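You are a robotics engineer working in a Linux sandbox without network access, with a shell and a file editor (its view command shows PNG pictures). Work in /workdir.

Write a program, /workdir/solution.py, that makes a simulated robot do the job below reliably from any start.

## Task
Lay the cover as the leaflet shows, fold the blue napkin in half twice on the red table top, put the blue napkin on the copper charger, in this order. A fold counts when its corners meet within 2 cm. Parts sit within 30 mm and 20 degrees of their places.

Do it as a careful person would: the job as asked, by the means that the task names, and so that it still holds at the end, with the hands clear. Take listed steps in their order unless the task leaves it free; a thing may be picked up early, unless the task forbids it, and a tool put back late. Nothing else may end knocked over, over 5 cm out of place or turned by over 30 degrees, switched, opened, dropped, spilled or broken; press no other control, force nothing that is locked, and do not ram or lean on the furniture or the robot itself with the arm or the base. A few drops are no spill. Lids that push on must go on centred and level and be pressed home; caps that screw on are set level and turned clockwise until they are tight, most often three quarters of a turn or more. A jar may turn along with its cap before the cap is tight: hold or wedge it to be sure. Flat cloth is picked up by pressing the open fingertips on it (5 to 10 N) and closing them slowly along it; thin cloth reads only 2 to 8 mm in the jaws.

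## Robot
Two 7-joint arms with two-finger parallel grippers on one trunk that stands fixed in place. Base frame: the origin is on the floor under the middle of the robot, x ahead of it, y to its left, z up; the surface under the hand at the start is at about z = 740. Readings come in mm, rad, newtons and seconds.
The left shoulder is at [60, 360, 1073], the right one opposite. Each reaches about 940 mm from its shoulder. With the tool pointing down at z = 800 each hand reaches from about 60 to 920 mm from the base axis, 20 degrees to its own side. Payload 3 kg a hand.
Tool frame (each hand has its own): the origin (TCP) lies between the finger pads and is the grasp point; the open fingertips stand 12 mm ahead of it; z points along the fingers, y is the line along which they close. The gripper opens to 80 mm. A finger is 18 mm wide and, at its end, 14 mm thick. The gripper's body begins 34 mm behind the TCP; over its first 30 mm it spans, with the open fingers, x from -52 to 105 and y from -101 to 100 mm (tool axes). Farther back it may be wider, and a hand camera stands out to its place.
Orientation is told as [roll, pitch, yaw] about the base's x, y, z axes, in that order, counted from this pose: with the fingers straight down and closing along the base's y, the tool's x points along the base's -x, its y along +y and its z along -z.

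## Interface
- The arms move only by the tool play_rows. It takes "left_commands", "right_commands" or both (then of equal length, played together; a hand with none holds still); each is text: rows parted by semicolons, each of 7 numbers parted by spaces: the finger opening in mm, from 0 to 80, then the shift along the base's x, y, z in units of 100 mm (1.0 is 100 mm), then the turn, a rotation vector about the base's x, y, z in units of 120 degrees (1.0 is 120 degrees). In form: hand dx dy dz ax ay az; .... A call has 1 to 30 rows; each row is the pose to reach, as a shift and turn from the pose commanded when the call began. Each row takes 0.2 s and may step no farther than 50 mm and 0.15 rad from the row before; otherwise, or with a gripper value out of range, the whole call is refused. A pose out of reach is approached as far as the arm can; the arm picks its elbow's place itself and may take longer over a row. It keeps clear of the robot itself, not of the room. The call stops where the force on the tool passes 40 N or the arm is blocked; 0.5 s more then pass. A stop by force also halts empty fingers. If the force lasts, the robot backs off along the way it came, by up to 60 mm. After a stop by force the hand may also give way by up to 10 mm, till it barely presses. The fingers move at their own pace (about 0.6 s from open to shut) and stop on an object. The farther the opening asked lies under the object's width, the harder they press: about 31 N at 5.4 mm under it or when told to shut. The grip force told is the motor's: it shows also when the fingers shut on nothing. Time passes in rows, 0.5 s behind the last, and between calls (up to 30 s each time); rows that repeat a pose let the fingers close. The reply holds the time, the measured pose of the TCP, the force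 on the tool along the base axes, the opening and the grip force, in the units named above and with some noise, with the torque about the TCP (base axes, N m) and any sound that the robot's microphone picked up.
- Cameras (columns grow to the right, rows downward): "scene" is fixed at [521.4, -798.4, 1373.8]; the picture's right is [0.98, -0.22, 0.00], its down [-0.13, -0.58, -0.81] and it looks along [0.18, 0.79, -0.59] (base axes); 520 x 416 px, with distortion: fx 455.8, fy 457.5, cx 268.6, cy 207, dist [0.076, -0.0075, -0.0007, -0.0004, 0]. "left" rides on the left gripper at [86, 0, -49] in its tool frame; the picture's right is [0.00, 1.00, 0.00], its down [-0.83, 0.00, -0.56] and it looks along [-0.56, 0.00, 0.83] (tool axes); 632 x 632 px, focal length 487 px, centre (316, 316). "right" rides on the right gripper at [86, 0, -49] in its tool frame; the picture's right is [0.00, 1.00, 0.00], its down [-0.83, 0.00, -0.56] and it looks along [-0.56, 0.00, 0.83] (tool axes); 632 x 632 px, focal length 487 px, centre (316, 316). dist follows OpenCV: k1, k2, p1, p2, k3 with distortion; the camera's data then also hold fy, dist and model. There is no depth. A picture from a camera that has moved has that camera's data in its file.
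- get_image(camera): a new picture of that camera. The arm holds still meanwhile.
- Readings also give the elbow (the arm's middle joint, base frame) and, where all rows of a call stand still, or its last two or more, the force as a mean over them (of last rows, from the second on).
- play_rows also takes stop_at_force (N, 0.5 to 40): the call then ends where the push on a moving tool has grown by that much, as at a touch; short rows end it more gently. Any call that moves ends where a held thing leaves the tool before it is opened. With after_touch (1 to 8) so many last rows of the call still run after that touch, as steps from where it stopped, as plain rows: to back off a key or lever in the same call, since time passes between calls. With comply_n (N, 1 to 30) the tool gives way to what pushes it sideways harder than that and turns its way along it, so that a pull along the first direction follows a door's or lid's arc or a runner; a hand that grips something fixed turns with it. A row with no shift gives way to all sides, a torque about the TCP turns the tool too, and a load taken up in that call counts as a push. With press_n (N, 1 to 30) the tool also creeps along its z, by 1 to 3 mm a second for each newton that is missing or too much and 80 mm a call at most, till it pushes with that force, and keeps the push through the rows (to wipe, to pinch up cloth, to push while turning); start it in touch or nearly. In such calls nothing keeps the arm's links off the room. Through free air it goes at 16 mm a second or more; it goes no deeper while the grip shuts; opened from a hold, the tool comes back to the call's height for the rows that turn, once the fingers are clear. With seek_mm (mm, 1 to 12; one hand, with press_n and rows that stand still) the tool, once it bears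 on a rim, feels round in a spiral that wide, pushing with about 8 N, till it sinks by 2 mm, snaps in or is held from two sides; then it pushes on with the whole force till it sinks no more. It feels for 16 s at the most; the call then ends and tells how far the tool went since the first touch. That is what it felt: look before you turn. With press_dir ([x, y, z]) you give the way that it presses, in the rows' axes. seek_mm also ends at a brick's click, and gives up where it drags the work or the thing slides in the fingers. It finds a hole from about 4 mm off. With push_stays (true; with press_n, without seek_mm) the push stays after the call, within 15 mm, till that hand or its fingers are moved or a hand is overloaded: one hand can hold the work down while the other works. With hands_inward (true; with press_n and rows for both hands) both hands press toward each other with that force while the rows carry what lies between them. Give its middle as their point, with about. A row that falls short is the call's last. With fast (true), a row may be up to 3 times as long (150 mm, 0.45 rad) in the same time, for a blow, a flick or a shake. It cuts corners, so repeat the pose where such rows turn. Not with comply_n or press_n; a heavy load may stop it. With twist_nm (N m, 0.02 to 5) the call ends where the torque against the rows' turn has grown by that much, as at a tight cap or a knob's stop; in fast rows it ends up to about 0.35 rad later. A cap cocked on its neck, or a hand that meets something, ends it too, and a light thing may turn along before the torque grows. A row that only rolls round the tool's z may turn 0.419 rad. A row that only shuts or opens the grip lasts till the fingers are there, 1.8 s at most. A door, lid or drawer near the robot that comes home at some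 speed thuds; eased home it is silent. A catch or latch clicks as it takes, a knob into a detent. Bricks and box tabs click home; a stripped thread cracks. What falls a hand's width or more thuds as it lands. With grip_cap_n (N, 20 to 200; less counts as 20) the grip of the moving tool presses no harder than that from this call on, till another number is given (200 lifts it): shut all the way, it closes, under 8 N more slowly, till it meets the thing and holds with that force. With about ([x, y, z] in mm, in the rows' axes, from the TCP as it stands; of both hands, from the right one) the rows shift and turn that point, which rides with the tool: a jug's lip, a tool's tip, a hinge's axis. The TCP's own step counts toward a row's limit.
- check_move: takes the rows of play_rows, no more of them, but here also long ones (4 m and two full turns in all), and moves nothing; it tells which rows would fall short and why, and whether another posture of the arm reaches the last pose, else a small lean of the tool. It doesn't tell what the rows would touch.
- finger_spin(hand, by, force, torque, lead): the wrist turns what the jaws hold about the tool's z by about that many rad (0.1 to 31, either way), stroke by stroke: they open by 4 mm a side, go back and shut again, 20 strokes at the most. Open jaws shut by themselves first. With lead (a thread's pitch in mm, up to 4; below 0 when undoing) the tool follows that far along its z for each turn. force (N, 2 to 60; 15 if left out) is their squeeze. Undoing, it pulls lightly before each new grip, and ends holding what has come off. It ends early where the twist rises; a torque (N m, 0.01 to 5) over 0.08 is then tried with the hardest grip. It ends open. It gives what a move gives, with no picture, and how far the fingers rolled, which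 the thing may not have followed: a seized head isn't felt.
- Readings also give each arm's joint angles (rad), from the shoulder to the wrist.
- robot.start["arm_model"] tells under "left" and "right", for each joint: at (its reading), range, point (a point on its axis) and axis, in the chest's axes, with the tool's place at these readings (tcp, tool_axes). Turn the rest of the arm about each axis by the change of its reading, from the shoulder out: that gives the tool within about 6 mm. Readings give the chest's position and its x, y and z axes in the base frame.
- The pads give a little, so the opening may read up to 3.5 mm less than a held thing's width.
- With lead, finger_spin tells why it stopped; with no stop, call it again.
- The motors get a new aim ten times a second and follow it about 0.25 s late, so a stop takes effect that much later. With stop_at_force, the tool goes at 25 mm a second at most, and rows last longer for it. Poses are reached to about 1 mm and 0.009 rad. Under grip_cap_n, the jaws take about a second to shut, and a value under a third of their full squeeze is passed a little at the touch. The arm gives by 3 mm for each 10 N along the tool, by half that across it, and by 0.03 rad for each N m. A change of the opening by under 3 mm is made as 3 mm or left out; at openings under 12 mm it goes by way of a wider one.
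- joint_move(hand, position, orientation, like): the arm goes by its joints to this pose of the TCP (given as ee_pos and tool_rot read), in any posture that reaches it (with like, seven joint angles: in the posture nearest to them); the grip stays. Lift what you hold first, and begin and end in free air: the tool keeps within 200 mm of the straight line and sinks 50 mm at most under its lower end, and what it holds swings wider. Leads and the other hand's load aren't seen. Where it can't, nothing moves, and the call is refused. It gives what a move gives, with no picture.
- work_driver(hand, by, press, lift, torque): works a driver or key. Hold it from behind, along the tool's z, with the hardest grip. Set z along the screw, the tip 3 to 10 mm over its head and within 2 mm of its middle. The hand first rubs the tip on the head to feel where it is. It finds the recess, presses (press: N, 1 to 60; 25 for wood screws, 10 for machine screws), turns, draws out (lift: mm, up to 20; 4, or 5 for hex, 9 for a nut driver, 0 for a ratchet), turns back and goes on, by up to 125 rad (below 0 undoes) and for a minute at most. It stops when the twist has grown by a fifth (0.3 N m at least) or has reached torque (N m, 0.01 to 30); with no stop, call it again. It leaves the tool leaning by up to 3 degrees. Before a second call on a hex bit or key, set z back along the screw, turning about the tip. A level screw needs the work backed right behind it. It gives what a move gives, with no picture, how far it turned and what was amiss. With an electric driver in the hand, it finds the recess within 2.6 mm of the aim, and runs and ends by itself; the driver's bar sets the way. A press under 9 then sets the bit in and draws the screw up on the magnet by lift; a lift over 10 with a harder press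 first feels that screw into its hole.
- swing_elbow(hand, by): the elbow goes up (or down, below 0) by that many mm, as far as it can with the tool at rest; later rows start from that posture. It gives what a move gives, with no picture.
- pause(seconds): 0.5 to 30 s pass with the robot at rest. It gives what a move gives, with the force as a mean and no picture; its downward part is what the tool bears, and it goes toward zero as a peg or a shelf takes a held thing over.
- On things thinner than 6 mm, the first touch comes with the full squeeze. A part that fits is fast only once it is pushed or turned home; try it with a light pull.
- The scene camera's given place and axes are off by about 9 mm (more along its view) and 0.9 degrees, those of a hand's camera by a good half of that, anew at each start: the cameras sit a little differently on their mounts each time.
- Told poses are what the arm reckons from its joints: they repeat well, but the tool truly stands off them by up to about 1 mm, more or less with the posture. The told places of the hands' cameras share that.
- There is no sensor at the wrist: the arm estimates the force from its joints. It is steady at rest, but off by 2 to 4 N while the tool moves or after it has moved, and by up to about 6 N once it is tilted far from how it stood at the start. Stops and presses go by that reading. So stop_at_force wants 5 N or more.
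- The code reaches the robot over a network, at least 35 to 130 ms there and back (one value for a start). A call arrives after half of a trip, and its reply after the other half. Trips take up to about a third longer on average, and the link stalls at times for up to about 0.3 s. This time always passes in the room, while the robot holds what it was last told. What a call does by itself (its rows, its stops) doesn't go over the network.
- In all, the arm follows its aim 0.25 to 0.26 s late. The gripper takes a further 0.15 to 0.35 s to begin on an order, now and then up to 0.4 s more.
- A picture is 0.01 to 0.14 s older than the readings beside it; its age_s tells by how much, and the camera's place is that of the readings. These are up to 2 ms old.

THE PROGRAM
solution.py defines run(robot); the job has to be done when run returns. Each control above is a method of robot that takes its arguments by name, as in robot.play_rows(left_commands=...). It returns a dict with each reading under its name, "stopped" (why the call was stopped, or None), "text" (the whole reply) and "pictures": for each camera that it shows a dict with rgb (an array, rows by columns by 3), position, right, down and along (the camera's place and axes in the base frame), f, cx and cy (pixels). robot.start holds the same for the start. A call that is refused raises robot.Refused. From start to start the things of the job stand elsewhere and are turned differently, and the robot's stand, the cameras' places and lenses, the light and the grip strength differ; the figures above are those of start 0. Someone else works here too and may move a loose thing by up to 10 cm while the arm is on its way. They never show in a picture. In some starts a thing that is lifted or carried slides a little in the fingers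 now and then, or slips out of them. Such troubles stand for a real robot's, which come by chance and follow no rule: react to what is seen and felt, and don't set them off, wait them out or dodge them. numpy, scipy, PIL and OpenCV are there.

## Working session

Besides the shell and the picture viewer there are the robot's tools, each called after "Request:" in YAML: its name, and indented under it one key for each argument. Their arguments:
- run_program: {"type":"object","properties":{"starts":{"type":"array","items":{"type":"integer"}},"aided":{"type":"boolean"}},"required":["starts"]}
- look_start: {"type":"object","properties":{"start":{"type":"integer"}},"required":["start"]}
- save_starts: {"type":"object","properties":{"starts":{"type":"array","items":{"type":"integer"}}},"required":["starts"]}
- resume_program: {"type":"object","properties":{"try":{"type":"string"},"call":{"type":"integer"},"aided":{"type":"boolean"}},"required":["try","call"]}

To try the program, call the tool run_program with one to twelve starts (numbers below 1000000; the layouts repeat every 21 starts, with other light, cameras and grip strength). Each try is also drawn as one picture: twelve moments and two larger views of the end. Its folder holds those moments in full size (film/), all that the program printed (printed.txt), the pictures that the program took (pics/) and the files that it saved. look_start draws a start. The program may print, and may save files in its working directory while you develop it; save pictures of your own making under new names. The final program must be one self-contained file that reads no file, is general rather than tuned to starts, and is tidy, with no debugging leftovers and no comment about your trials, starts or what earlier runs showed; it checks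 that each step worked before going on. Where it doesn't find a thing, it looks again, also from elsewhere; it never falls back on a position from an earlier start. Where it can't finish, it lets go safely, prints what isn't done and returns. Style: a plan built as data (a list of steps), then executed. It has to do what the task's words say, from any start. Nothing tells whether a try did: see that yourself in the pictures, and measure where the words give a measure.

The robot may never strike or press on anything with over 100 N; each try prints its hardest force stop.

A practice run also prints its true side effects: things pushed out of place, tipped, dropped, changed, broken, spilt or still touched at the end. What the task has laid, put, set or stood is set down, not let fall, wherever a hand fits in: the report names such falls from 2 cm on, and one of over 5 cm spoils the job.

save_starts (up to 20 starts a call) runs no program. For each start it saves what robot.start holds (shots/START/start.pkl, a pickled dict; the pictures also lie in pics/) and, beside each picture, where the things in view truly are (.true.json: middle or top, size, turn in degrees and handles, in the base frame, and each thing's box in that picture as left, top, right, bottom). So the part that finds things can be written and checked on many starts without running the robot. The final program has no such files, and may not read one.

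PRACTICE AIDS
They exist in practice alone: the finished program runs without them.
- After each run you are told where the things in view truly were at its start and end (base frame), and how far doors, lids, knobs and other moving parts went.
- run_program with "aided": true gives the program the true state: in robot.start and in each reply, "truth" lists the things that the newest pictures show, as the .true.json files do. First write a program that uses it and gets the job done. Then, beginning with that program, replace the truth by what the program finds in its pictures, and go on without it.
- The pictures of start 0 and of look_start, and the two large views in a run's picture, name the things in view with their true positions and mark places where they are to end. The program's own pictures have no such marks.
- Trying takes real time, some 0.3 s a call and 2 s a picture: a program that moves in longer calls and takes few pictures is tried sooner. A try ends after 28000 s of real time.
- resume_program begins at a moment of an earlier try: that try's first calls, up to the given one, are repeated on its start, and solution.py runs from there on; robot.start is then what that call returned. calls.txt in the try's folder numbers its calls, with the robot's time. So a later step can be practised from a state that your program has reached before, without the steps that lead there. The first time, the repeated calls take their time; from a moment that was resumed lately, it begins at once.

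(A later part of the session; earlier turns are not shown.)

View /workdir/runs/002_start1/pics/000_scene.png

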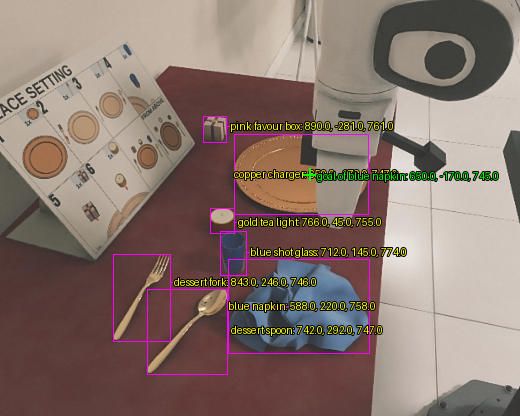

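```bash
cd /workdir; python3 -c "
import json,pickle
for i in range(20):
    for c in ['scene','left','right']:
        for t in json.load(open(f'shots/{i}/pics/000_{c}.true.json'))['things']:
            if t['name']=='leaflet': print(i,c,t)
"
python3 -c "
import cv2,numpy as np
ims=[np.hstack([cv2.imread(f'shots/{i}/pics/000_{c}.png') for c in ['right','left']]) for i in [2,3,10,11]]
cv2.imwrite('tmp/a.png',cv2.resize(np.vstack([np.hstack(ims[:2]),np.hstack(ims[2:])]),None,fx=0.75,fy=0.75,interpolation=cv2.INTER_AREA))
"
```

```text
2 scene {'name': 'leaflet', 'centre': [998.0, -30.0, 873.0], 'size': [420.0, 193.0, 265.0], 'yaw': -99.0, 'tilt': 0, 'foot_top_z': [740.0, 1005.0], 'box': [50, 63, 214, 263]}
2 left {'name': 'leaflet', 'centre': [998.0, -30.0, 873.0], 'size': [420.0, 193.0, 265.0], 'yaw': -99.0, 'tilt': 0, 'foot_top_z': [740.0, 1005.0], 'box': [0, 429, 243, 632]}
2 right {'name': 'leaflet', 'centre': [998.0, -30.0, 873.0], 'size': [420.0, 193.0, 265.0], 'yaw': -99.0, 'tilt': 0, 'foot_top_z': [740.0, 1005.0], 'box': [240, 441, 631, 632]}
3 scene {'name': 'leaflet', 'centre': [1014.0, 5.0, 873.0], 'size': [420.0, 193.0, 265.0], 'yaw': -101.0, 'tilt': 0, 'foot_top_z': [740.0, 1005.0], 'box': [75, 1, 272, 183]}
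3 left {'name': 'leaflet', 'centre': [1014.0, 5.0, 873.0], 'size': [420.0, 193.0, 265.0], 'yaw': -101.0, 'tilt': 0, 'foot_top_z': [740.0, 1005.0], 'box': [0, 439, 227, 632]}
3 right {'name': 'leaflet', 'centre': [1014.0, 5.0, 873.0], 'size': [420.0, 193.0, 265.0], 'yaw': -101.0, 'tilt': 0, 'foot_top_z': [740.0, 1005.0], 'box': [255, 395, 632, 632]}
10 scene {'name': 'leaflet', 'centre': [1000.0, -81.0, 873.0], 'size': [420.0, 193.0, 265.0], 'yaw': -99.0, 'tilt': 0, 'foot_top_z': [740.0, 1005.0], 'box': [105, -10, 299, 213]}
10 left {'name': 'leaflet', 'centre': [1000.0, -81.0, 873.0], 'size': [420.0, 193.0, 265.0], 'yaw': -99.0, 'tilt': 0, 'foot_top_z': [740.0, 1005.0], 'box': [0, 486, 231, 632]}
10 right {'name': 'leaflet', 'centre': [1000.0, -81.0, 873.0], 'size': [420.0, 193.0, 265.0], 'yaw': -99.0, 'tilt': 0, 'foot_top_z': [740.0, 1005.0], 'box': [191, 420, 632, 632]}
11 scene {'name': 'leaflet', 'centre': [1017.0, -13.0, 873.0], 'size': [420.0, 193.0, 265.0], 'yaw': -95.0, 'tilt': 0, 'foot_top_z': [740.0, 1005.0], 'box': [113, 56, 269, 248]}
11 left {'name': 'leaflet', 'centre': [1017.0, -13.0, 873.0], 'size': [420.0, 193.0, 265.0], 'yaw': -95.0, 'tilt': 0, 'foot_top_z': [740.0, 1005.0], 'box': [28, 533, 234, 632]}
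11 right {'name': 'leaflet', 'centre': [1017.0, -13.0, 873.0], 'size': [420.0, 193.0, 265.0], 'yaw': -95.0, 'tilt': 0, 'foot_top_z': [740.0, 1005.0], 'box': [228, 468, 632, 632]}
15 scene {'name': 'leaflet', 'centre': [1004.0, -42.0, 873.0], 'size': [420.0, 193.0, 265.0], 'yaw': -95.0, 'tilt': 0, 'foot_top_z': [740.0, 1005.0], 'box': [92, 40, 246, 238]}
15 left {'name': 'leaflet', 'centre': [1004.0, -42.0, 873.0], 'size': [420.0, 193.0, 265.0], 'yaw': -95.0, 'tilt': 0, 'foot_top_z': [740.0, 1005.0], 'box': [68, 546, 136, 632]}
15 right {'name': 'leaflet', 'centre': [1004.0, -42.0, 873.0], 'size': [420.0, 193.0, 265.0], 'yaw': -95.0, 'tilt': 0, 'foot_top_z': [740.0, 1005.0], 'box': [236, 465, 632, 632]}
17 scene {'name': 'leaflet', 'centre': [1002.0, -268.0, 873.0], 'size': [420.0, 193.0, 265.0], 'yaw': -88.0, 'tilt': 0, 'foot_top_z': [740.0, 1005.0], 'box': [287, 67, 486, 250]}
17 left {'name': 'leaflet', 'centre': [1002.0, -268.0, 873.0], 'size': [420.0, 193.0, 265.0], 'yaw': -88.0, 'tilt': 0, 'foot_top_z': [740.0, 1005.0], 'box': [0, 464, 46, 531]}
17 right {'name': 'leaflet', 'centre': [1002.0, -268.0, 873.0], 'size': [420.0, 193.0, 265.0], 'yaw': -88.0, 'tilt': 0, 'foot_top_z': [740.0, 1005.0], 'box': [147, 421, 593, 632]}
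```

View /workdir/tmp/a.png

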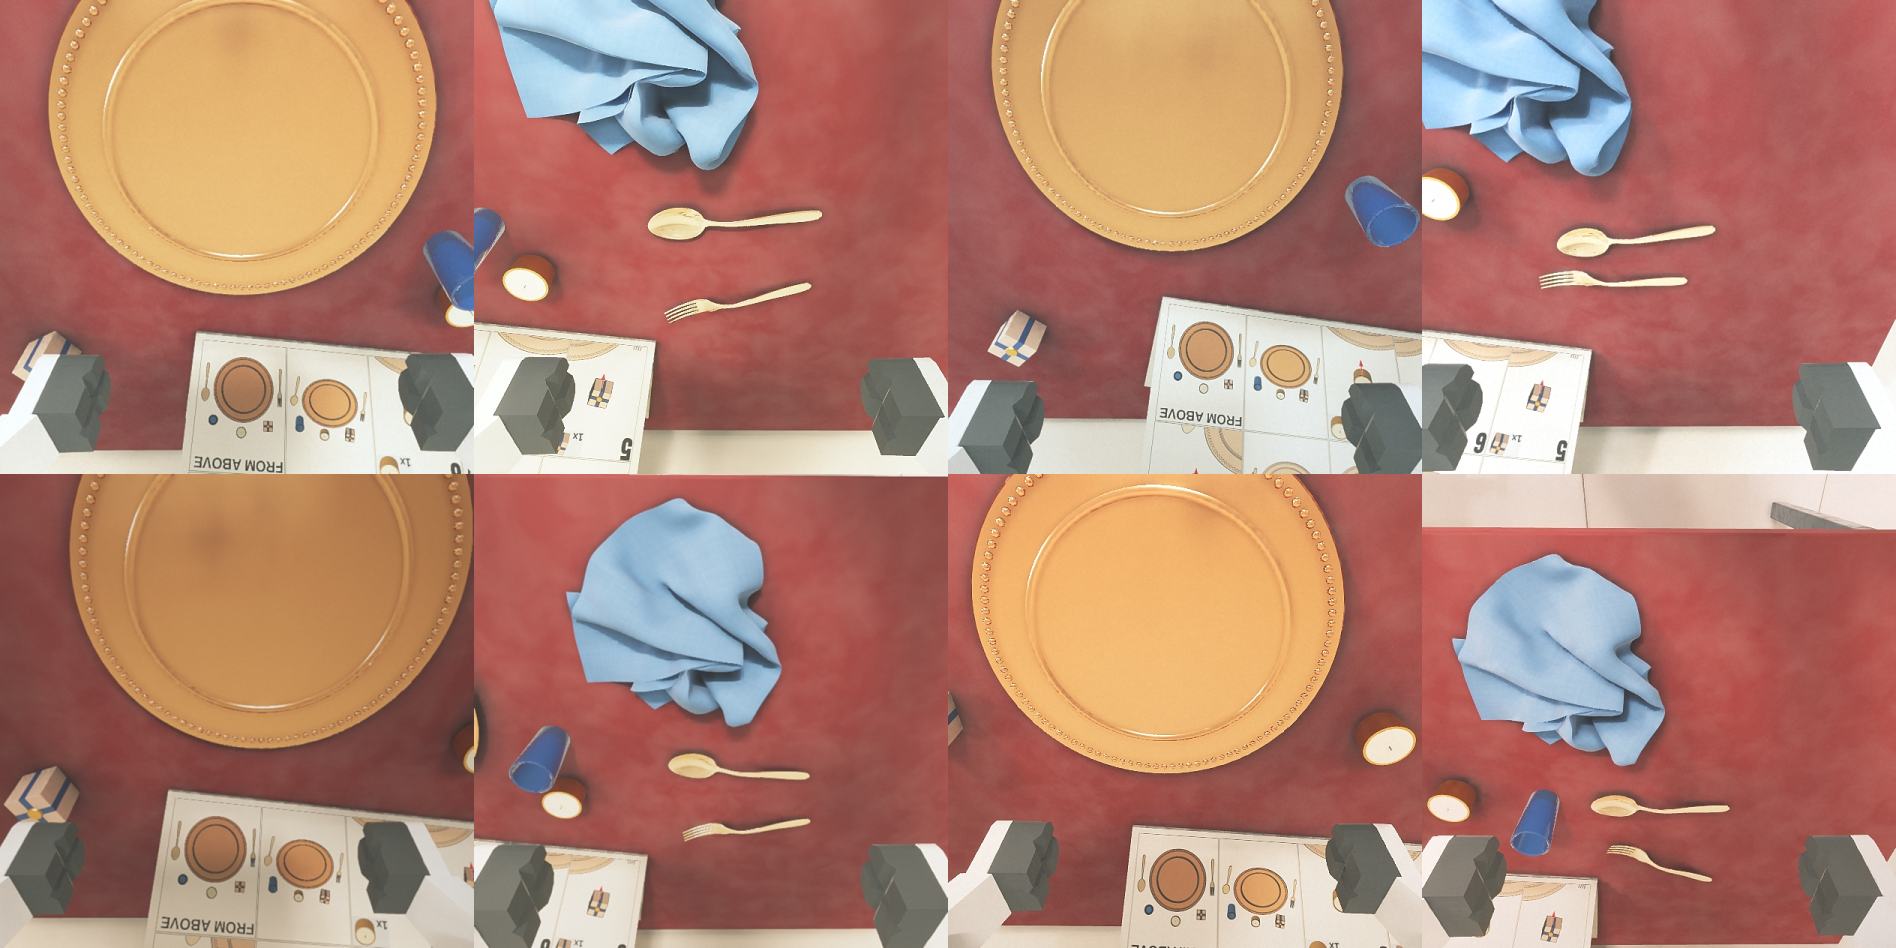

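```bash
cd /workdir; mkdir -p dev; cat > dev/base.py <<'EOF'
import math
import time

import cv2
import numpy as np
from scipy import ndimage, optimize
from scipy.spatial.transform import Rotation

DOWN = np.diag([-1.0, 1.0, -1.0])


def rot(yaw=0.0, pitch=0.0, roll=0.0):
    return Rotation.from_euler("xyz", [roll, pitch, yaw], degrees=True)


class Rig:
    def __init__(self, robot):
        self.robot = robot
        self.last = robot.start
        self.pos, self.rot, self.grip = {}, {}, {}
        for h in ("left", "right"):
            self.sync(h)
            self.grip[h] = min(80.0, self.last[h + "_width"])

    def sync(self, h):
        self.pos[h] = np.array(self.last[h + "_ee_pos"], float)
        self.rot[h] = Rotation.from_euler("xyz", self.last[h + "_tool_rot"])

    def play(self, tracks, **kw):
        """tracks: hand -> list of (pos, rot, grip), one per row."""
        n = max(len(t) for t in tracks.values())
        for a in range(0, n, 30):
            args = {}
            for h, t in tracks.items():
                t = (t + [t[-1]] * n)[a:min(a + 30, n)]
                rows = []
                for p, r, g in t:
                    d = (np.array(p) - self.pos[h]) / 100
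                    w = (r * self.rot[h].inv()).as_rotvec() / math.radians(120)
                    rows.append(" ".join("%.5f" % v for v in (g, *d, *w)))
                args[h + "_commands"] = "; ".join(rows)
                self.pos[h], self.rot[h], self.grip[h] = np.array(t[-1][0], float), t[-1][1], t[-1][2]
            self.last = self.robot.play_rows(**args, **kw)
            if self.last["stopped"] or "press_n" in kw:
                for h in tracks:
                    self.sync(h)
            if self.last["stopped"]:
                break
        return self.last

    def line(self, h, pos=None, r=None, grip=None, step=45.0, turn=0.14, start=None, n=None):
        p0, r0, g0 = start or (self.pos[h], self.rot[h], self.grip[h])
        p1 = p0 if pos is None else np.array(pos, float)
        r1 = r0 if r is None else r
        g1 = g0 if grip is None else grip
        w = (r1 * r0.inv()).as_rotvec()
        n = n or max(1, math.ceil(np.linalg.norm(p1 - p0) / step), math.ceil(np.linalg.norm(w) / turn))
        return [(p0 + (p1 - p0) * k / n, Rotation.from_rotvec(w * k / n) * r0, g1) for k in range(1, n + 1)]

    def move(self, h, pos=None, r=None, grip=None, step=45.0, **kw):
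        return self.play({h: self.line(h, pos, r, grip, step)}, **kw)

    def look(self, cam):
        self.last = self.robot.get_image(camera=cam)
        return self.last["pictures"][cam]
EOF
cat > dev/e1.py <<'EOF'
import os, pickle
def run(robot):
    print(os.getcwd(), os.listdir('.'))
    g = Rig(robot)
    t=time.time()
    print(robot.start.get('truth'))
    r = g.move('right', [640, -20, 1020], rot(pitch=-29))
    print(r['text'], list(r['pictures']), time.time()-t)
    g.look('right'); print(g.last['text'], g.last.get('truth'), time.time()-t)
    for p in ([760,-140,930],[790,-150,900],[800,-130,1040],[800,0,1040],[790,100,930],[790,0,930],[800,100,1040]):
        if p[1]>50 and g.pos['left'][1]<400: g.move('left',[500,450,1000])
        r=g.move('right', p, rot(pitch=-29)); print(r['stopped'], r['right_ee_pos'], r['right_tool_rot'])
        g.look('right')
    g.move('right',[550,-250,1000],rot())
    g.move('left',[680,220,1000],rot(pitch=34)); print(g.last['text'])
    g.look('left')
    g.move('left',[500,220,900],rot(pitch=0)); print(g.last['text'])
    g.look('left')
    print(time.time()-t)
EOF
cat dev/base.py dev/e1.py > solution.py
```

```text
(no output)
```

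Request:
run_program:
  starts: [3]
  aided: true

```text
start 3: the program ran to its end; ended at 23 s after 22 calls; force stops 0; side effects: none; picture: runs/003_start3/film.png
truly, at the start (base frame, mm): dessert fork middle [827.0, 272.0, 746.0], turned -92.0 degrees; dessert spoon middle [762.0, 301.0, 747.0], turned -85.0 degrees; blue shot glass middle [733.0, 30.0, 774.0], turned -76.0 degrees; pink favour box middle [939.0, -376.0, 761.0], turned -44.0 degrees; gold tea light middle [699.0, 106.0, 755.0], turned -110.0 degrees; blue napkin middle [588.0, 220.0, 758.0], its own corners [[619.0, 304.0, 742.0], [673.0, 174.0, 741.0], [638.0, 104.0, 741.0], [505.0, 228.0, 741.0]], 29% lying open; red table top top [810.0, 0.0, 740.0], turned -90.0 degrees; cover charger top [650.0, -170.0, 745.0], turned -90.0 degrees; copper charger middle [650.0, -170.0, 747.0], turned -90.0 degrees; leaflet middle [1014.0, 5.0, 873.0], turned -101.0 degrees
truly, at the end (base frame, mm): dessert fork middle [827.0, 272.0, 746.0], turned -92.0 degrees; dessert spoon middle [762.0, 301.0, 747.0], turned -85.0 degrees; blue shot glass middle [733.0, 30.0, 774.0], turned -76.0 degrees; pink favour box middle [939.0, -376.0, 761.0], turned -44.0 degrees; gold tea light middle [699.0, 106.0, 755.0], turned -110.0 degrees; blue napkin middle [588.0, 220.0, 758.0], its own corners [[619.0, 304.0, 742.0], [673.0, 174.0, 741.0], [638.0, 104.0, 741.0], [505.0, 228.0, 741.0]], 29% lying open; red table top top [810.0, 0.0, 740.0], turned -90.0 degrees; cover charger top [650.0, -170.0, 745.0], turned -90.0 degrees; copper charger middle [650.0, -170.0, 747.0], turned -90.0 degrees
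2.0], [673.0, 174.0, 741.0], [638.0, 104.0, 741.0], [505.0, 228.0, 741.0]], 'lies_open': 0.29}, {'name': 'red table top', 'top': [810.0, 0.0, 740.0], 'size': [1280.0, 700.0], 'yaw': -90.0}, {'name': 'cover charger', 'top': [650.0, -170.0, 745.0], 'size': [210.0, 210.0], 'yaw': -90.0}, {'name': 'copper charger', 'centre': [650.0, -170.0, 747.0], 'size': [302.0, 302.0, 15.0], 'yaw': -90.0, 'tilt': 0, 'foot_top_z': [740.0, 755.0]}, {'name': 'leaflet', 'centre': [1014.0, 5.0, 873.0], 'size': [420.0, 193.0, 265.0], 'yaw': -101.0, 'tilt': 0, 'foot_top_z': [740.0, 1005.0]}] 1.5774683952331543
None [759.8, -139.3, 930.2] [0.0, -0.503, 0.005]
None [789.7, -150.3, 900.2] [-0.004, -0.504, 0.003]
None [800.0, -130.2, 1040.3] [-0.004, -0.503, 0.005]
None [799.9, -0.6, 1039.9] [-0.003, -0.503, 0.0]
None [790.1, 99.5, 930.7] [0.0, -0.505, 0.002]
None [790.2, 1.3, 929.7] [0.0, -0.505, 0.002]
None [800.1, 100.4, 1040.0] [0.0, -0.503, 0.002]
clock: 20.4
left_ee_pos: [679.1, 220.1, 1000.2]
left_tool_rot: [0.007, 0.593, 0.004]
left_wrist_force: [1.1, 0.5, 0.8]
left_torque: [0.0, 0.07, -0.03]
left_width: 79.9
left_grip_force: 0.0
left_joint angles: [0.162, 0.791, 0.04, 1.035, 0.082, 1.899, 0.202]
left_elbow: [338.0, 311.0, 1236.9]
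right_ee_pos: [550.9, -249.3, 1000.9]
right_tool_rot: [-0.002, -0.002, -0.004]
right_wrist_force: [-0.1, 0.9, 0.9]
right_torque: [-0.04, -0.07, 0.01]
right_width: 79.9
right_grip_force: 0.1
right_joint angles: [0.103, -0.044, 0.119, 2.316, 0.005, 0.867, 0.222]
right_elbow: [127.1, -343.0, 1392.1]
left joints allow a turn about the tool's z of: [4.189, -2.094]
chest position: [-0.1, 0.1, 1073.2]
chest axes: [[1.0, -0.0001, 0.0002], [0.0001, 1.0, -0.0001], [-0.0002, 0.0001, 1.0]]
clock: 22.4
left_ee_pos: [499.5, 219.9, 900.8]
left_tool_rot: [0.002, 0.0, 0.005]
left_wrist_force: [1.9, -0.1, 0.5]
left_torque: [0.09, 0.17, -0.01]
left_width: 79.9
left_grip_force: 0.0
left_joint angles: [0.244, 0.042, 0.063, 2.525, -0.007, 0.574, 0.319]
left_elbow: [150.7, 332.1, 1385.2]
right_ee_pos: [550.9, -248.8, 1000.6]
right_tool_rot: [-0.002, -0.002, -0.004]
right_wrist_force: [-1.8, -0.6, 0.8]
right_torque: [0.11, -0.13, 0.02]
right_width: 79.9
right_grip_force: 0.1
right_joint angles: [0.103, -0.044, 0.119, 2.316, 0.005, 0.869, 0.222]
right_elbow: [127.1, -343.0, 1392.1]
left joints allow a turn about the tool's z of: [3.84, -1.745]
chest position: [0.1, -0.0, 1073.2]
chest axes: [[1.0, 0.0002, 0.0001], [-0.0002, 1.0, 0.0], [-0.0001, 0.0, 1.0]]
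18.459505319595337
```

```bash
cd /workdir; ls -R runs/003_start3; cut -c1-300 runs/003_start3/printed.txt | head -30; cat runs/003_start3/calls.txt | cut -c1-200 | head -8
python3 -c "
import cv2,numpy as np,glob
fs=sorted(glob.glob('runs/003_start3/pics/*right.png'))
print(fs)
ims=[cv2.rotate(cv2.imread(f),cv2.ROTATE_180) for f in fs[-8:]]
cv2.imwrite('tmp/a.png',np.vstack([np.hstack([ims[0],ims[1],ims[2]]),np.hstack([ims[3],ims[4],ims[6]])]))
"
```

```text
runs/003_start3:
calls.txt
film
film.png
pics
printed.txt
solution.py

runs/003_start3/film:
00_0s.png
01_0s.png
02_6s.png
03_6s.png
04_6s.png
05_11s.png
06_11s.png
07_18s.png
08_18s.png
09_18s.png
10_23s.png
11_23s.png

runs/003_start3/pics:
000_left.json
000_left.png
000_right.json
000_right.png
000_scene.json
000_scene.png
002_right.json
002_right.png
004_right.json
004_right.png
006_right.json
006_right.png
009_right.json
009_right.png
011_right.json
011_right.png
015_right.json
015_right.png
017_right.json
017_right.png
019_right.json
019_right.png
023_left.json
023_left.png
025_left.json
025_left.png
/workdir/runs/003_start3 ['.link', 'solution.py', 'printed.txt', 'pics']
[{'name': 'dessert fork', 'centre': [827.0, 272.0, 746.0], 'size': [180.0, 22.0, 13.0], 'yaw': -92.0, 'tilt': 0, 'foot_top_z': [740.0, 753.0]}, {'name': 'dessert spoon', 'centre': [762.0, 301.0, 747.0], 'size': [180.0, 39.0, 14.0], 'yaw': -85.0, 'tilt': 0, 'foot_top_z': [739.0, 754.0]}, {'name': 'bl
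clock: 1.4
left_ee_pos: [610.8, 323.9, 1046.6]
left_tool_rot: [0.0, 0.001, 0.0]
left_wrist_force: [0.9, -0.3, -0.1]
left_torque: [0.16, 0.16, 0.06]
left_width: 79.9
left_grip_force: 0.0
left_joint angles: [0.086, 0.037, -0.019, 2.087, 0.0, 1.018, 0.065]
left_elbow: [154.0, 354.0, 1386.1]
right_ee_pos: [640.2, -19.7, 1020.7]
right_tool_rot: [-0.006, -0.506, 0.002]
right_wrist_force: [-1.2, 0.9, 0.4]
right_torque: [-0.07, -0.23, 0.09]
right_width: 79.9
right_grip_force: 0.1
right_joint angles: [0.538, 0.265, 0.014, 1.988, -0.555, 0.515, 0.984]
right_elbow: [198.9, -275.9, 1356.0]
right joints allow a turn about the tool's z of: [2.094, -4.887]
chest position: [0.2, -0.1, 1073.2]
chest axes: [[1.0, 0.0, -0.0001], [0.0, 1.0, 0.0001], [0.0001, -0.0001, 1.0]] [] 0.8637771606445312
taken [{'name': 'dessert fork', 'centre': [827.0, 272.0, 746.0], 'size': [180.0, 22.0, 13.0], 'yaw': -92.0, 'tilt': 0, 'foot_top_z': [740.0, 753.0]}, {'name': 'dessert spoon', 'centre': [762.0, 301.0, 747.0], 'size': [180.0, 39.0, 14.0], 'yaw': -85.0, 'tilt': 0, 'foot_top_z': [739.0, 754.0]}, {'name
None [759.8, -139.3, 930.2] [0.0, -0.503, 0.005]
None [789.7, -150.3, 900.2] [-0.004, -0.504, 0.003]
None [800.0, -130.2, 1040.3] [-0.004, -0.503, 0.005]
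None [799.9, -0.6, 1039.9] [-0.003, -0.503, 0.0]
None [790.1, 99.5, 930.7] [0.0, -0.505, 0.002]
None [790.2, 1.3, 929.7] [0.0, -0.505, 0.002]
None [800.1, 100.4, 1040.0] [0.0, -0.503, 0.002]
1 1.4 s play_rows
2 1.5 s get_image
3 3.1 s play_rows
4 3.2 s get_image
5 4.2 s play_rows
6 4.3 s get_image
7 5.8 s play_rows
8 5.9 s get_image
['runs/003_start3/pics/000_right.png', 'runs/003_start3/pics/002_right.png', 'runs/003_start3/pics/004_right.png', 'runs/003_start3/pics/006_right.png', 'runs/003_start3/pics/009_right.png', 'runs/003_start3/pics/011_right.png', 'runs/003_start3/pics/015_right.png', 'runs/003_start3/pics/017_right.png', 'runs/003_start3/pics/019_right.png']
```

View /workdir/tmp/a.png

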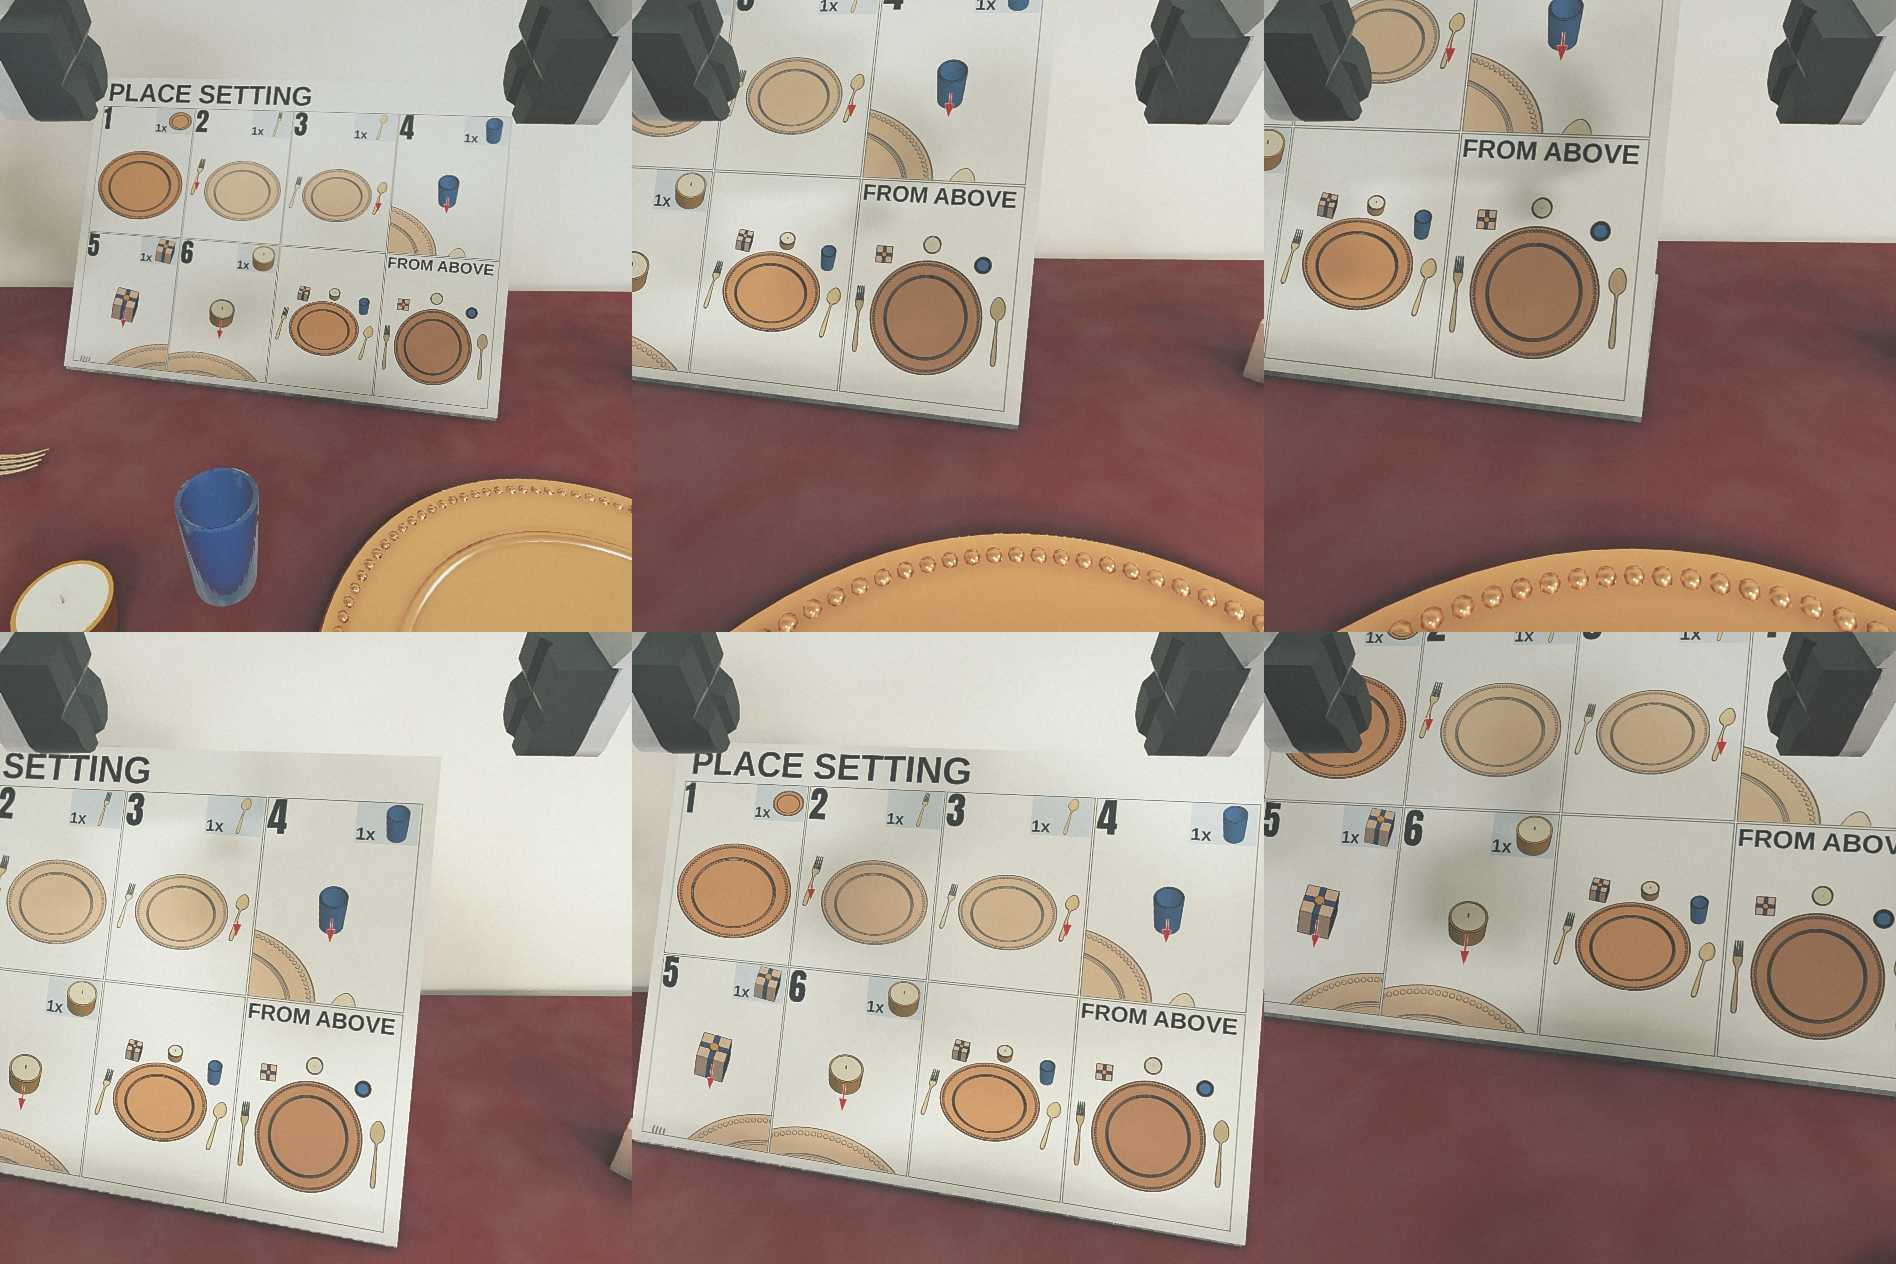

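```bash
cd /workdir; python3 -c "
import cv2,numpy as np
im=cv2.rotate(cv2.imread('runs/003_start3/pics/006_right.png'),cv2.ROTATE_180)
c=im[110:430,150:410]
cv2.imwrite('tmp/a.png',cv2.resize(c,None,fx=4,fy=4,interpolation=cv2.INTER_CUBIC))
a=cv2.imread('runs/003_start3/pics/023_left.png');b=cv2.imread('runs/003_start3/pics/025_left.png')
cv2.imwrite('tmp/b.png',cv2.resize(np.hstack([a,b]),None,fx=1.5,fy=1.5,interpolation=cv2.INTER_CUBIC))
"
```

```text
(no output)
```

View /workdir/tmp/a.png

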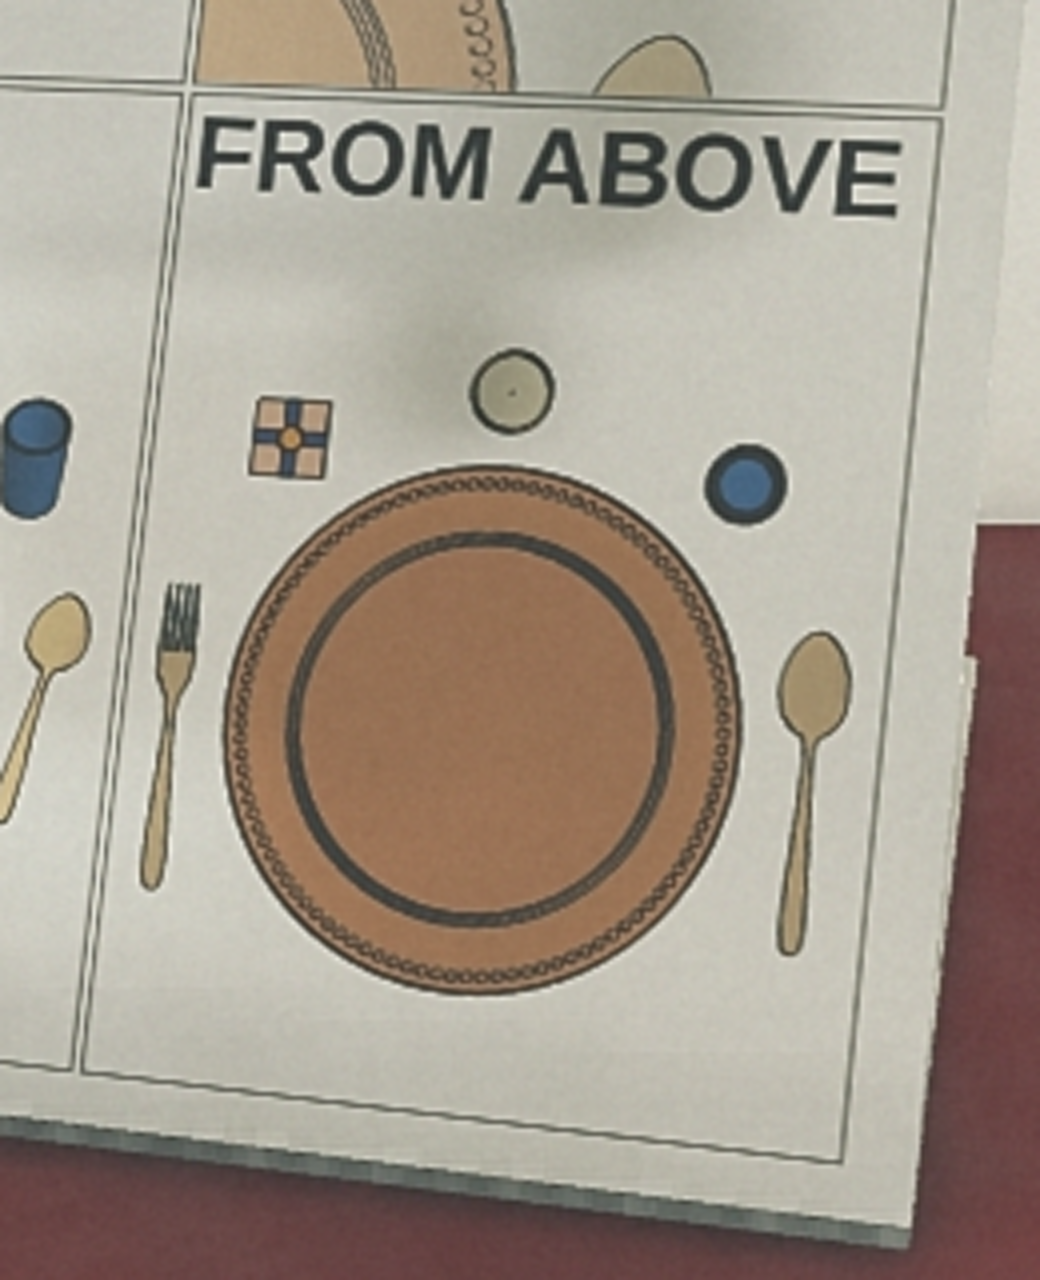

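View /workdir/tmp/b.png

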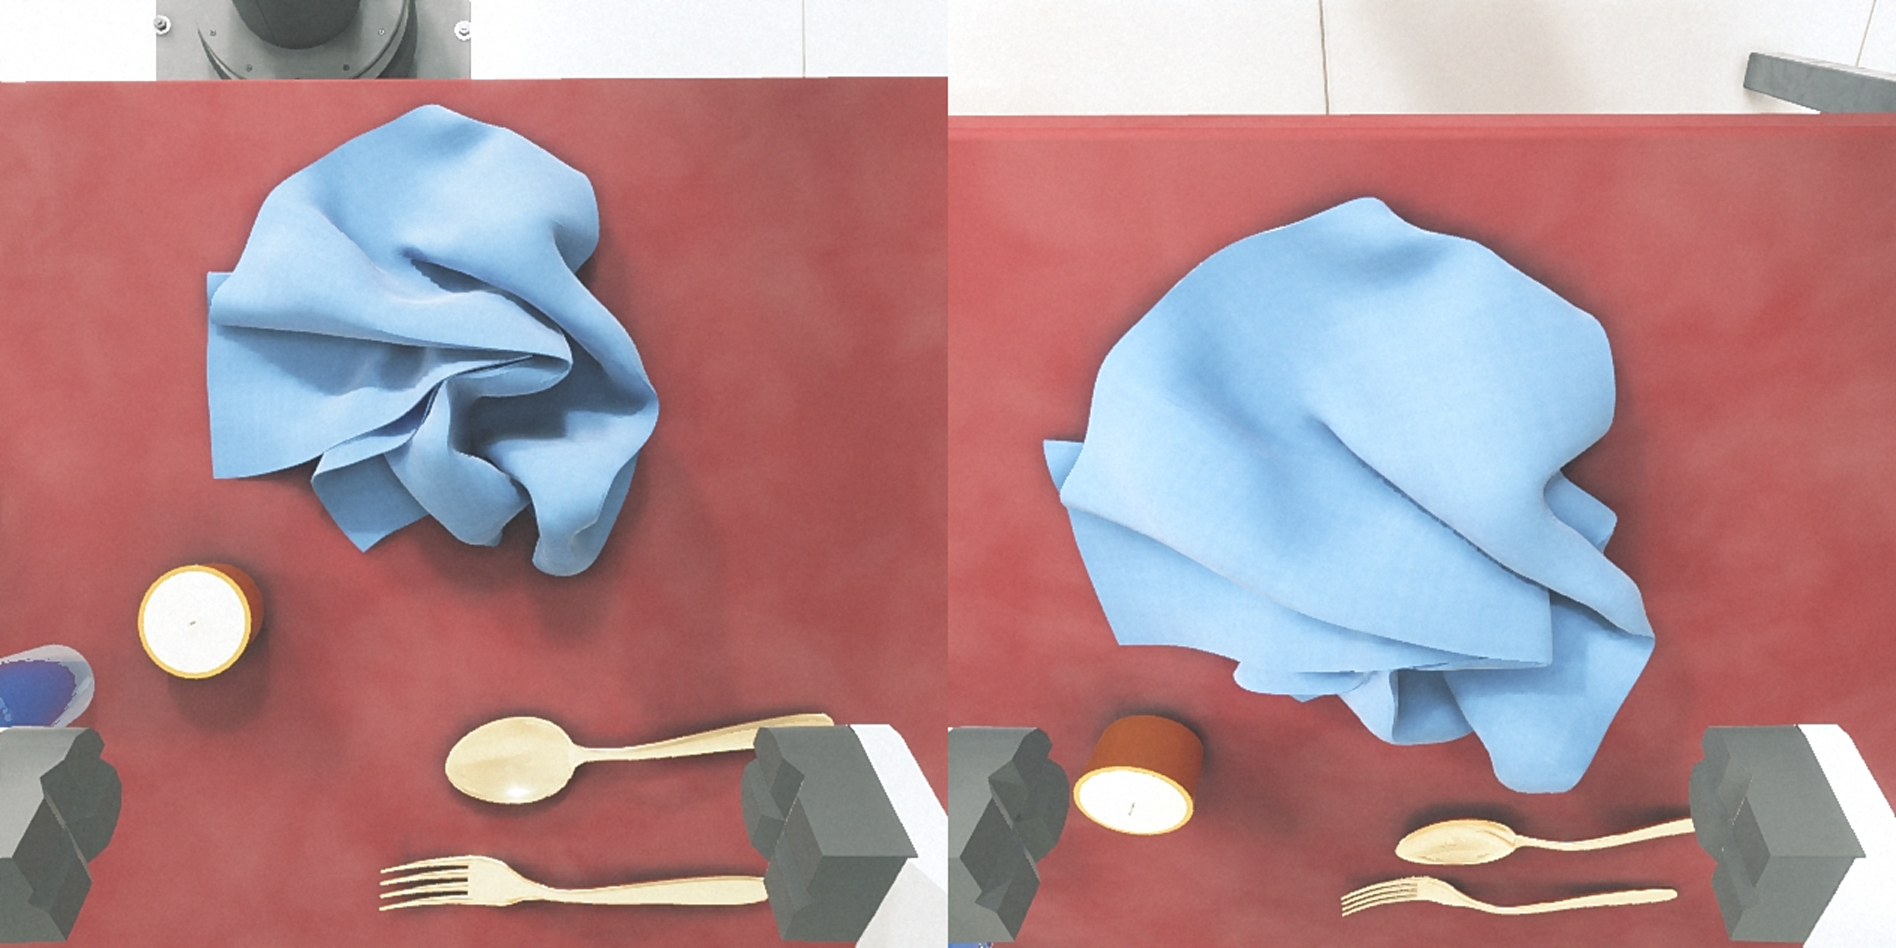

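```bash
cd /workdir; python3 -c "
import cv2,numpy as np
im=cv2.imread('tmp/a.png')
H=cv2.getPerspectiveTransform(np.float32([[193,96],[943,118],[843,1163],[83,1072]]),np.float32([[0,0],[800,0],[800,1050],[0,1050]]))
w=cv2.warpPerspective(im,H,(800,1050))
cv2.imwrite('tmp/c.png',w)
g=cv2.cvtColor(w,cv2.COLOR_BGR2GRAY).astype(float)
hsv=cv2.cvtColor(w,cv2.COLOR_BGR2HSV)
m=((hsv[...,1]>50)|(g<100)).astype(np.uint8)
m=cv2.morphologyEx(m,cv2.MORPH_CLOSE,np.ones((7,7)))
from scipy import ndimage
m=ndimage.binary_fill_holes(m[8:-8,8:-8]).astype(np.uint8)
n,l,s,c=cv2.connectedComponentsWithStats(m)
big=1+np.argmax(s[1:,4]);S=s[big];cx,cy=S[0]+S[2]/2,S[1]+S[3]/2;kx,ky=302/S[2],302/S[3]
print(S)
for i in range(1,n):
    if s[i,4]>800 and s[i,1]>150: print('ahead %.1f left %.1f size %.0f %.0f'%(-(s[i,1]+s[i,3]/2-cy)*ky,-(s[i,0]+s[i,2]/2-cx)*kx,s[i,3]*ky,s[i,2]*kx))
"
```

```text
[   104    372    547    548 234615]
ahead 193.7 left 0.3 size 49 49
ahead 159.3 left 129.2 size 46 46
ahead 148.5 left -139.4 size 45 45
ahead -0.0 left -0.0 size 302 302
ahead -19.3 left 184.1 size 177 23
ahead -20.1 left -188.5 size 179 39
```

```bash
cd /workdir; cat > dev/aid.py <<'EOF'

def truth(g, name, cam='scene', fresh=True):
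    if fresh:
        g.look(cam)
    for t in g.last['truth']:
        if t['name'] == name:
            return t

def st(g, h, tag=''):
    r = g.last
    print(tag, h, 't', r['clock'], r[h+'_ee_pos'], np.round(np.degrees(r[h+'_tool_rot']),1), 'F', r[h+'_wrist_force'], 'w', r[h+'_width'], r[h+'_grip_force'], r['stopped'], flush=True)

def hold(g, h, n=1, grip=None, **kw):
    return g.play({h: [(g.pos[h], g.rot[h], g.grip[h] if grip is None else grip)] * n}, **kw)

def nap(g, tag='', cam='scene'):
    t = truth(g, 'blue napkin', cam)
    if t is None:
        print(tag, 'napkin not in view'); return None
    c = np.array(t['own_corners'])
    print(tag, 'own', c.astype(int).tolist(), 'open', t['lies_open'], 'top', t['top_z'], 'sides', [int(np.linalg.norm(c[i]-c[i-1])) for i in range(4)], {k:v for k,v in t.items() if k not in ('own_corners','lies_open','top_z','name','corners')}, flush=True)
    return c
EOF
cat > dev/e2.py <<'EOF'
def pp(g,h,p,yaw,z,w,q,yaw2):
    g.move(h,[p[0],p[1],880],rot(yaw),w)
    g.move(h,[p[0],p[1],z],step=25); st(g,h,'down')
    hold(g,h,1,0,grip_cap_n=20); st(g,h,'grip')
    g.move(h,[p[0],p[1],880])
    g.move(h,[q[0],q[1],880],rot(yaw2)); st(g,h,'over')
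    g.move(h,[q[0],q[1],q[2]],step=25); st(g,h,'set')
    hold(g,h,1,w)
    g.move(h,[q[0],q[1],880])
def run(robot):
    g = Rig(robot)
    T={t['name']:t for t in robot.start['truth']}
    for p,r in (([939,-376,761],rot()),([844,-170,757],rot()),([844,-170,757],rot(pitch=-15)),([939,-376,761],rot(180,35)),([600,230,752],rot(45))):
        d=(np.array(p)-g.pos['right'])/100; w=(r*g.rot['right'].inv()).as_rotvec()/math.radians(120)
        a=robot.check_move(right_commands='80 '+' '.join('%.4f'%v for v in (*d,*w)))
        print({k:v for k,v in a.items() if k!='truth'})
    g.move('right',[500,-400,1000])
    t=T['dessert fork']; pp(g,'left',t['centre'],t['yaw'],753,35,[630,14,753.5],0)
    t=T['dessert spoon']; pp(g,'left',t['centre'],t['yaw'],753,35,[560,-150,759],-90)
    t=T['blue shot glass']; pp(g,'left',t['centre'],0,785,70,[740,-30,786],0)
    t=T['gold tea light']; pp(g,'left',t['centre'],-90,758,70,[630,-130,763],0)
    g.move('left',[600,250,950],rot())
    nap(g)
EOF
cat dev/base.py dev/aid.py dev/e2.py > solution.py
```

```text
(no output)
```

Request:
run_program:
  starts: [16]
  aided: true

```text
start 16: the program ran to its end; ended at 63 s after 40 calls; force stops 0; side effects: none; picture: runs/004_start16/film.png
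truly, at the start (base frame, mm): dessert fork middle [818.0, 240.0, 746.0], turned -72.0 degrees; dessert spoon middle [730.0, 326.0, 747.0], turned -83.0 degrees; blue shot glass middle [734.0, 144.0, 774.0], turned -102.0 degrees; pink favour box middle [872.0, -389.0, 761.0], turned -56.0 degrees; gold tea light middle [762.0, 44.0, 755.0], turned -114.0 degrees; blue napkin middle [588.0, 220.0, 758.0], its own corners [[619.0, 304.0, 742.0], [673.0, 174.0, 741.0], [638.0, 104.0, 741.0], [505.0, 228.0, 741.0]], 29% lying open; red table top top [810.0, 0.0, 740.0], turned -90.0 degrees; cover charger top [650.0, -170.0, 745.0], turned -90.0 degrees; copper charger middle [650.0, -170.0, 747.0], turned -90.0 degrees
truly, at the end (base frame, mm): dessert fork middle [798.0, 296.0, 746.0], turned -72.0 degrees; dessert spoon middle [558.0, -148.0, 755.0], turned -92.0 degrees; blue shot glass middle [794.0, -6.0, 760.0], turned -57.0 degrees; pink favour box middle [872.0, -389.0, 761.0], turned -56.0 degrees; gold tea light middle [630.0, -131.0, 760.0], turned -23.0 degrees; blue napkin middle [588.0, 220.0, 758.0], its own corners [[619.0, 304.0, 742.0], [673.0, 174.0, 741.0], [638.0, 104.0, 741.0], [505.0, 228.0, 741.0]], 29% lying open; red table top top [810.0, 0.0, 740.0], turned -90.0 degrees; cover charger top [646.0, -169.0, 745.0], turned -90.0 degrees; copper charger middle [646.0, -169.0, 747.0], turned -90.0 degrees
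 row 1 (row 1: joint 7 at its end (1 is at the shoulder); short by 48.0 mm and 0.332 rad; another posture of the arm reaches the last pose)', 'right hand would fall short': 'row 1 (row 1: joint 7 at its end (1 is at the shoulder); short by 48.0 mm and 0.332 rad; another posture of the arm reaches the last pose)', 'pictures': {}}
{'stopped': None, 'text': 'right hand would fall short: row 1 (row 1: the arm would meet the other arm; short by 157.0 mm and 0.227 rad; no clear posture reaches the last pose from here; it does with the tool turned by [0.524, 0.0, 0.0] rad about the base axes)', 'right hand would fall short': 'row 1 (row 1: the arm would meet the other arm; short by 157.0 mm and 0.227 rad; no clear posture reaches the last pose from here; it does with the tool turned by [0.524, 0.0, 0.0] rad about the base axes)', 'pictures': {}}
down left t 6.2 [818.6, 241.0, 755.1] [  0.1   0.  -72. ] F [-2.2, -0.5, 5.4] w 34.7 0.4 None
grip left t 8.2 [818.5, 239.9, 755.1] [  0.1  -0.4 -72. ] F [-2.5, 0.2, 5.3] w 0.0 13.9 None
over left t 11.7 [630.0, 14.8, 880.4] [-0.1 -0.3  0.3] F [-0.3, 0.4, 0.0] w 0.0 14.3 None
set left t 13.7 [629.7, 13.8, 754.4] [-0.1  0.   0. ] F [0.0, -0.6, -0.3] w 0.0 13.6 None
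down left t 20.6 [730.5, 327.0, 753.3] [  0.1   0.2 -83. ] F [0.3, -0.2, -1.1] w 35.1 0.1 None
grip left t 22.4 [730.3, 326.6, 752.9] [  0.1   0.2 -83. ] F [0.0, 0.3, -1.1] w 9.4 19.6 None
over left t 26.8 [559.5, -150.7, 879.8] [  0.2   0.1 -90.1] F [-0.7, -1.0, -1.7] w 9.4 19.6 None
set left t 28.3 [561.0, -149.4, 760.9] [  0.1  -0.1 -89.9] F [-1.3, 0.0, 3.2] w 9.0 18.9 None
down left t 35.4 [734.2, 144.7, 785.4] [-0.1  0.2 -0.3] F [-0.3, -0.7, 0.2] w 70.2 0.0 None
grip left t 37.5 [734.0, 144.7, 785.0] [ 0.   0.2 -0.2] F [-1.2, -0.6, -0.2] w 41.3 18.4 None
over left t 40.1 [740.5, -29.1, 880.7] [ 0.1 -0.1  0. ] F [1.2, 0.0, -2.7] w 41.3 18.1 None
set left t 42.1 [742.7, -30.1, 793.7] [-0.6 -0.6  0. ] F [1.3, -0.2, 10.8] w 40.6 17.8 None
down left t 50.6 [761.9, 44.3, 758.8] [ -0.1  -0.2 -90.1] F [-0.7, -0.7, -0.2] w 70.6 0.0 None
grip left t 52.6 [762.1, 44.4, 758.3] [ -0.1  -0.2 -90.1] F [-0.9, -0.5, -0.1] w 46.4 18.0 None
over left t 56.7 [631.0, -129.2, 880.3] [ 0.1 -0.1 -0.2] F [0.7, -0.7, -1.4] w 46.4 17.6 None
set left t 58.4 [630.1, -129.9, 762.9] [ 0.1 -0.1  0.1] F [0.2, -0.7, -2.1] w 46.4 17.9 None
 own [[619, 304, 742], [673, 174, 741], [638, 104, 741], [505, 228, 741]] open 0.29 top 796.0 sides [137, 140, 78, 181] {'centre': [588.0, 220.0, 758.0]}
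```

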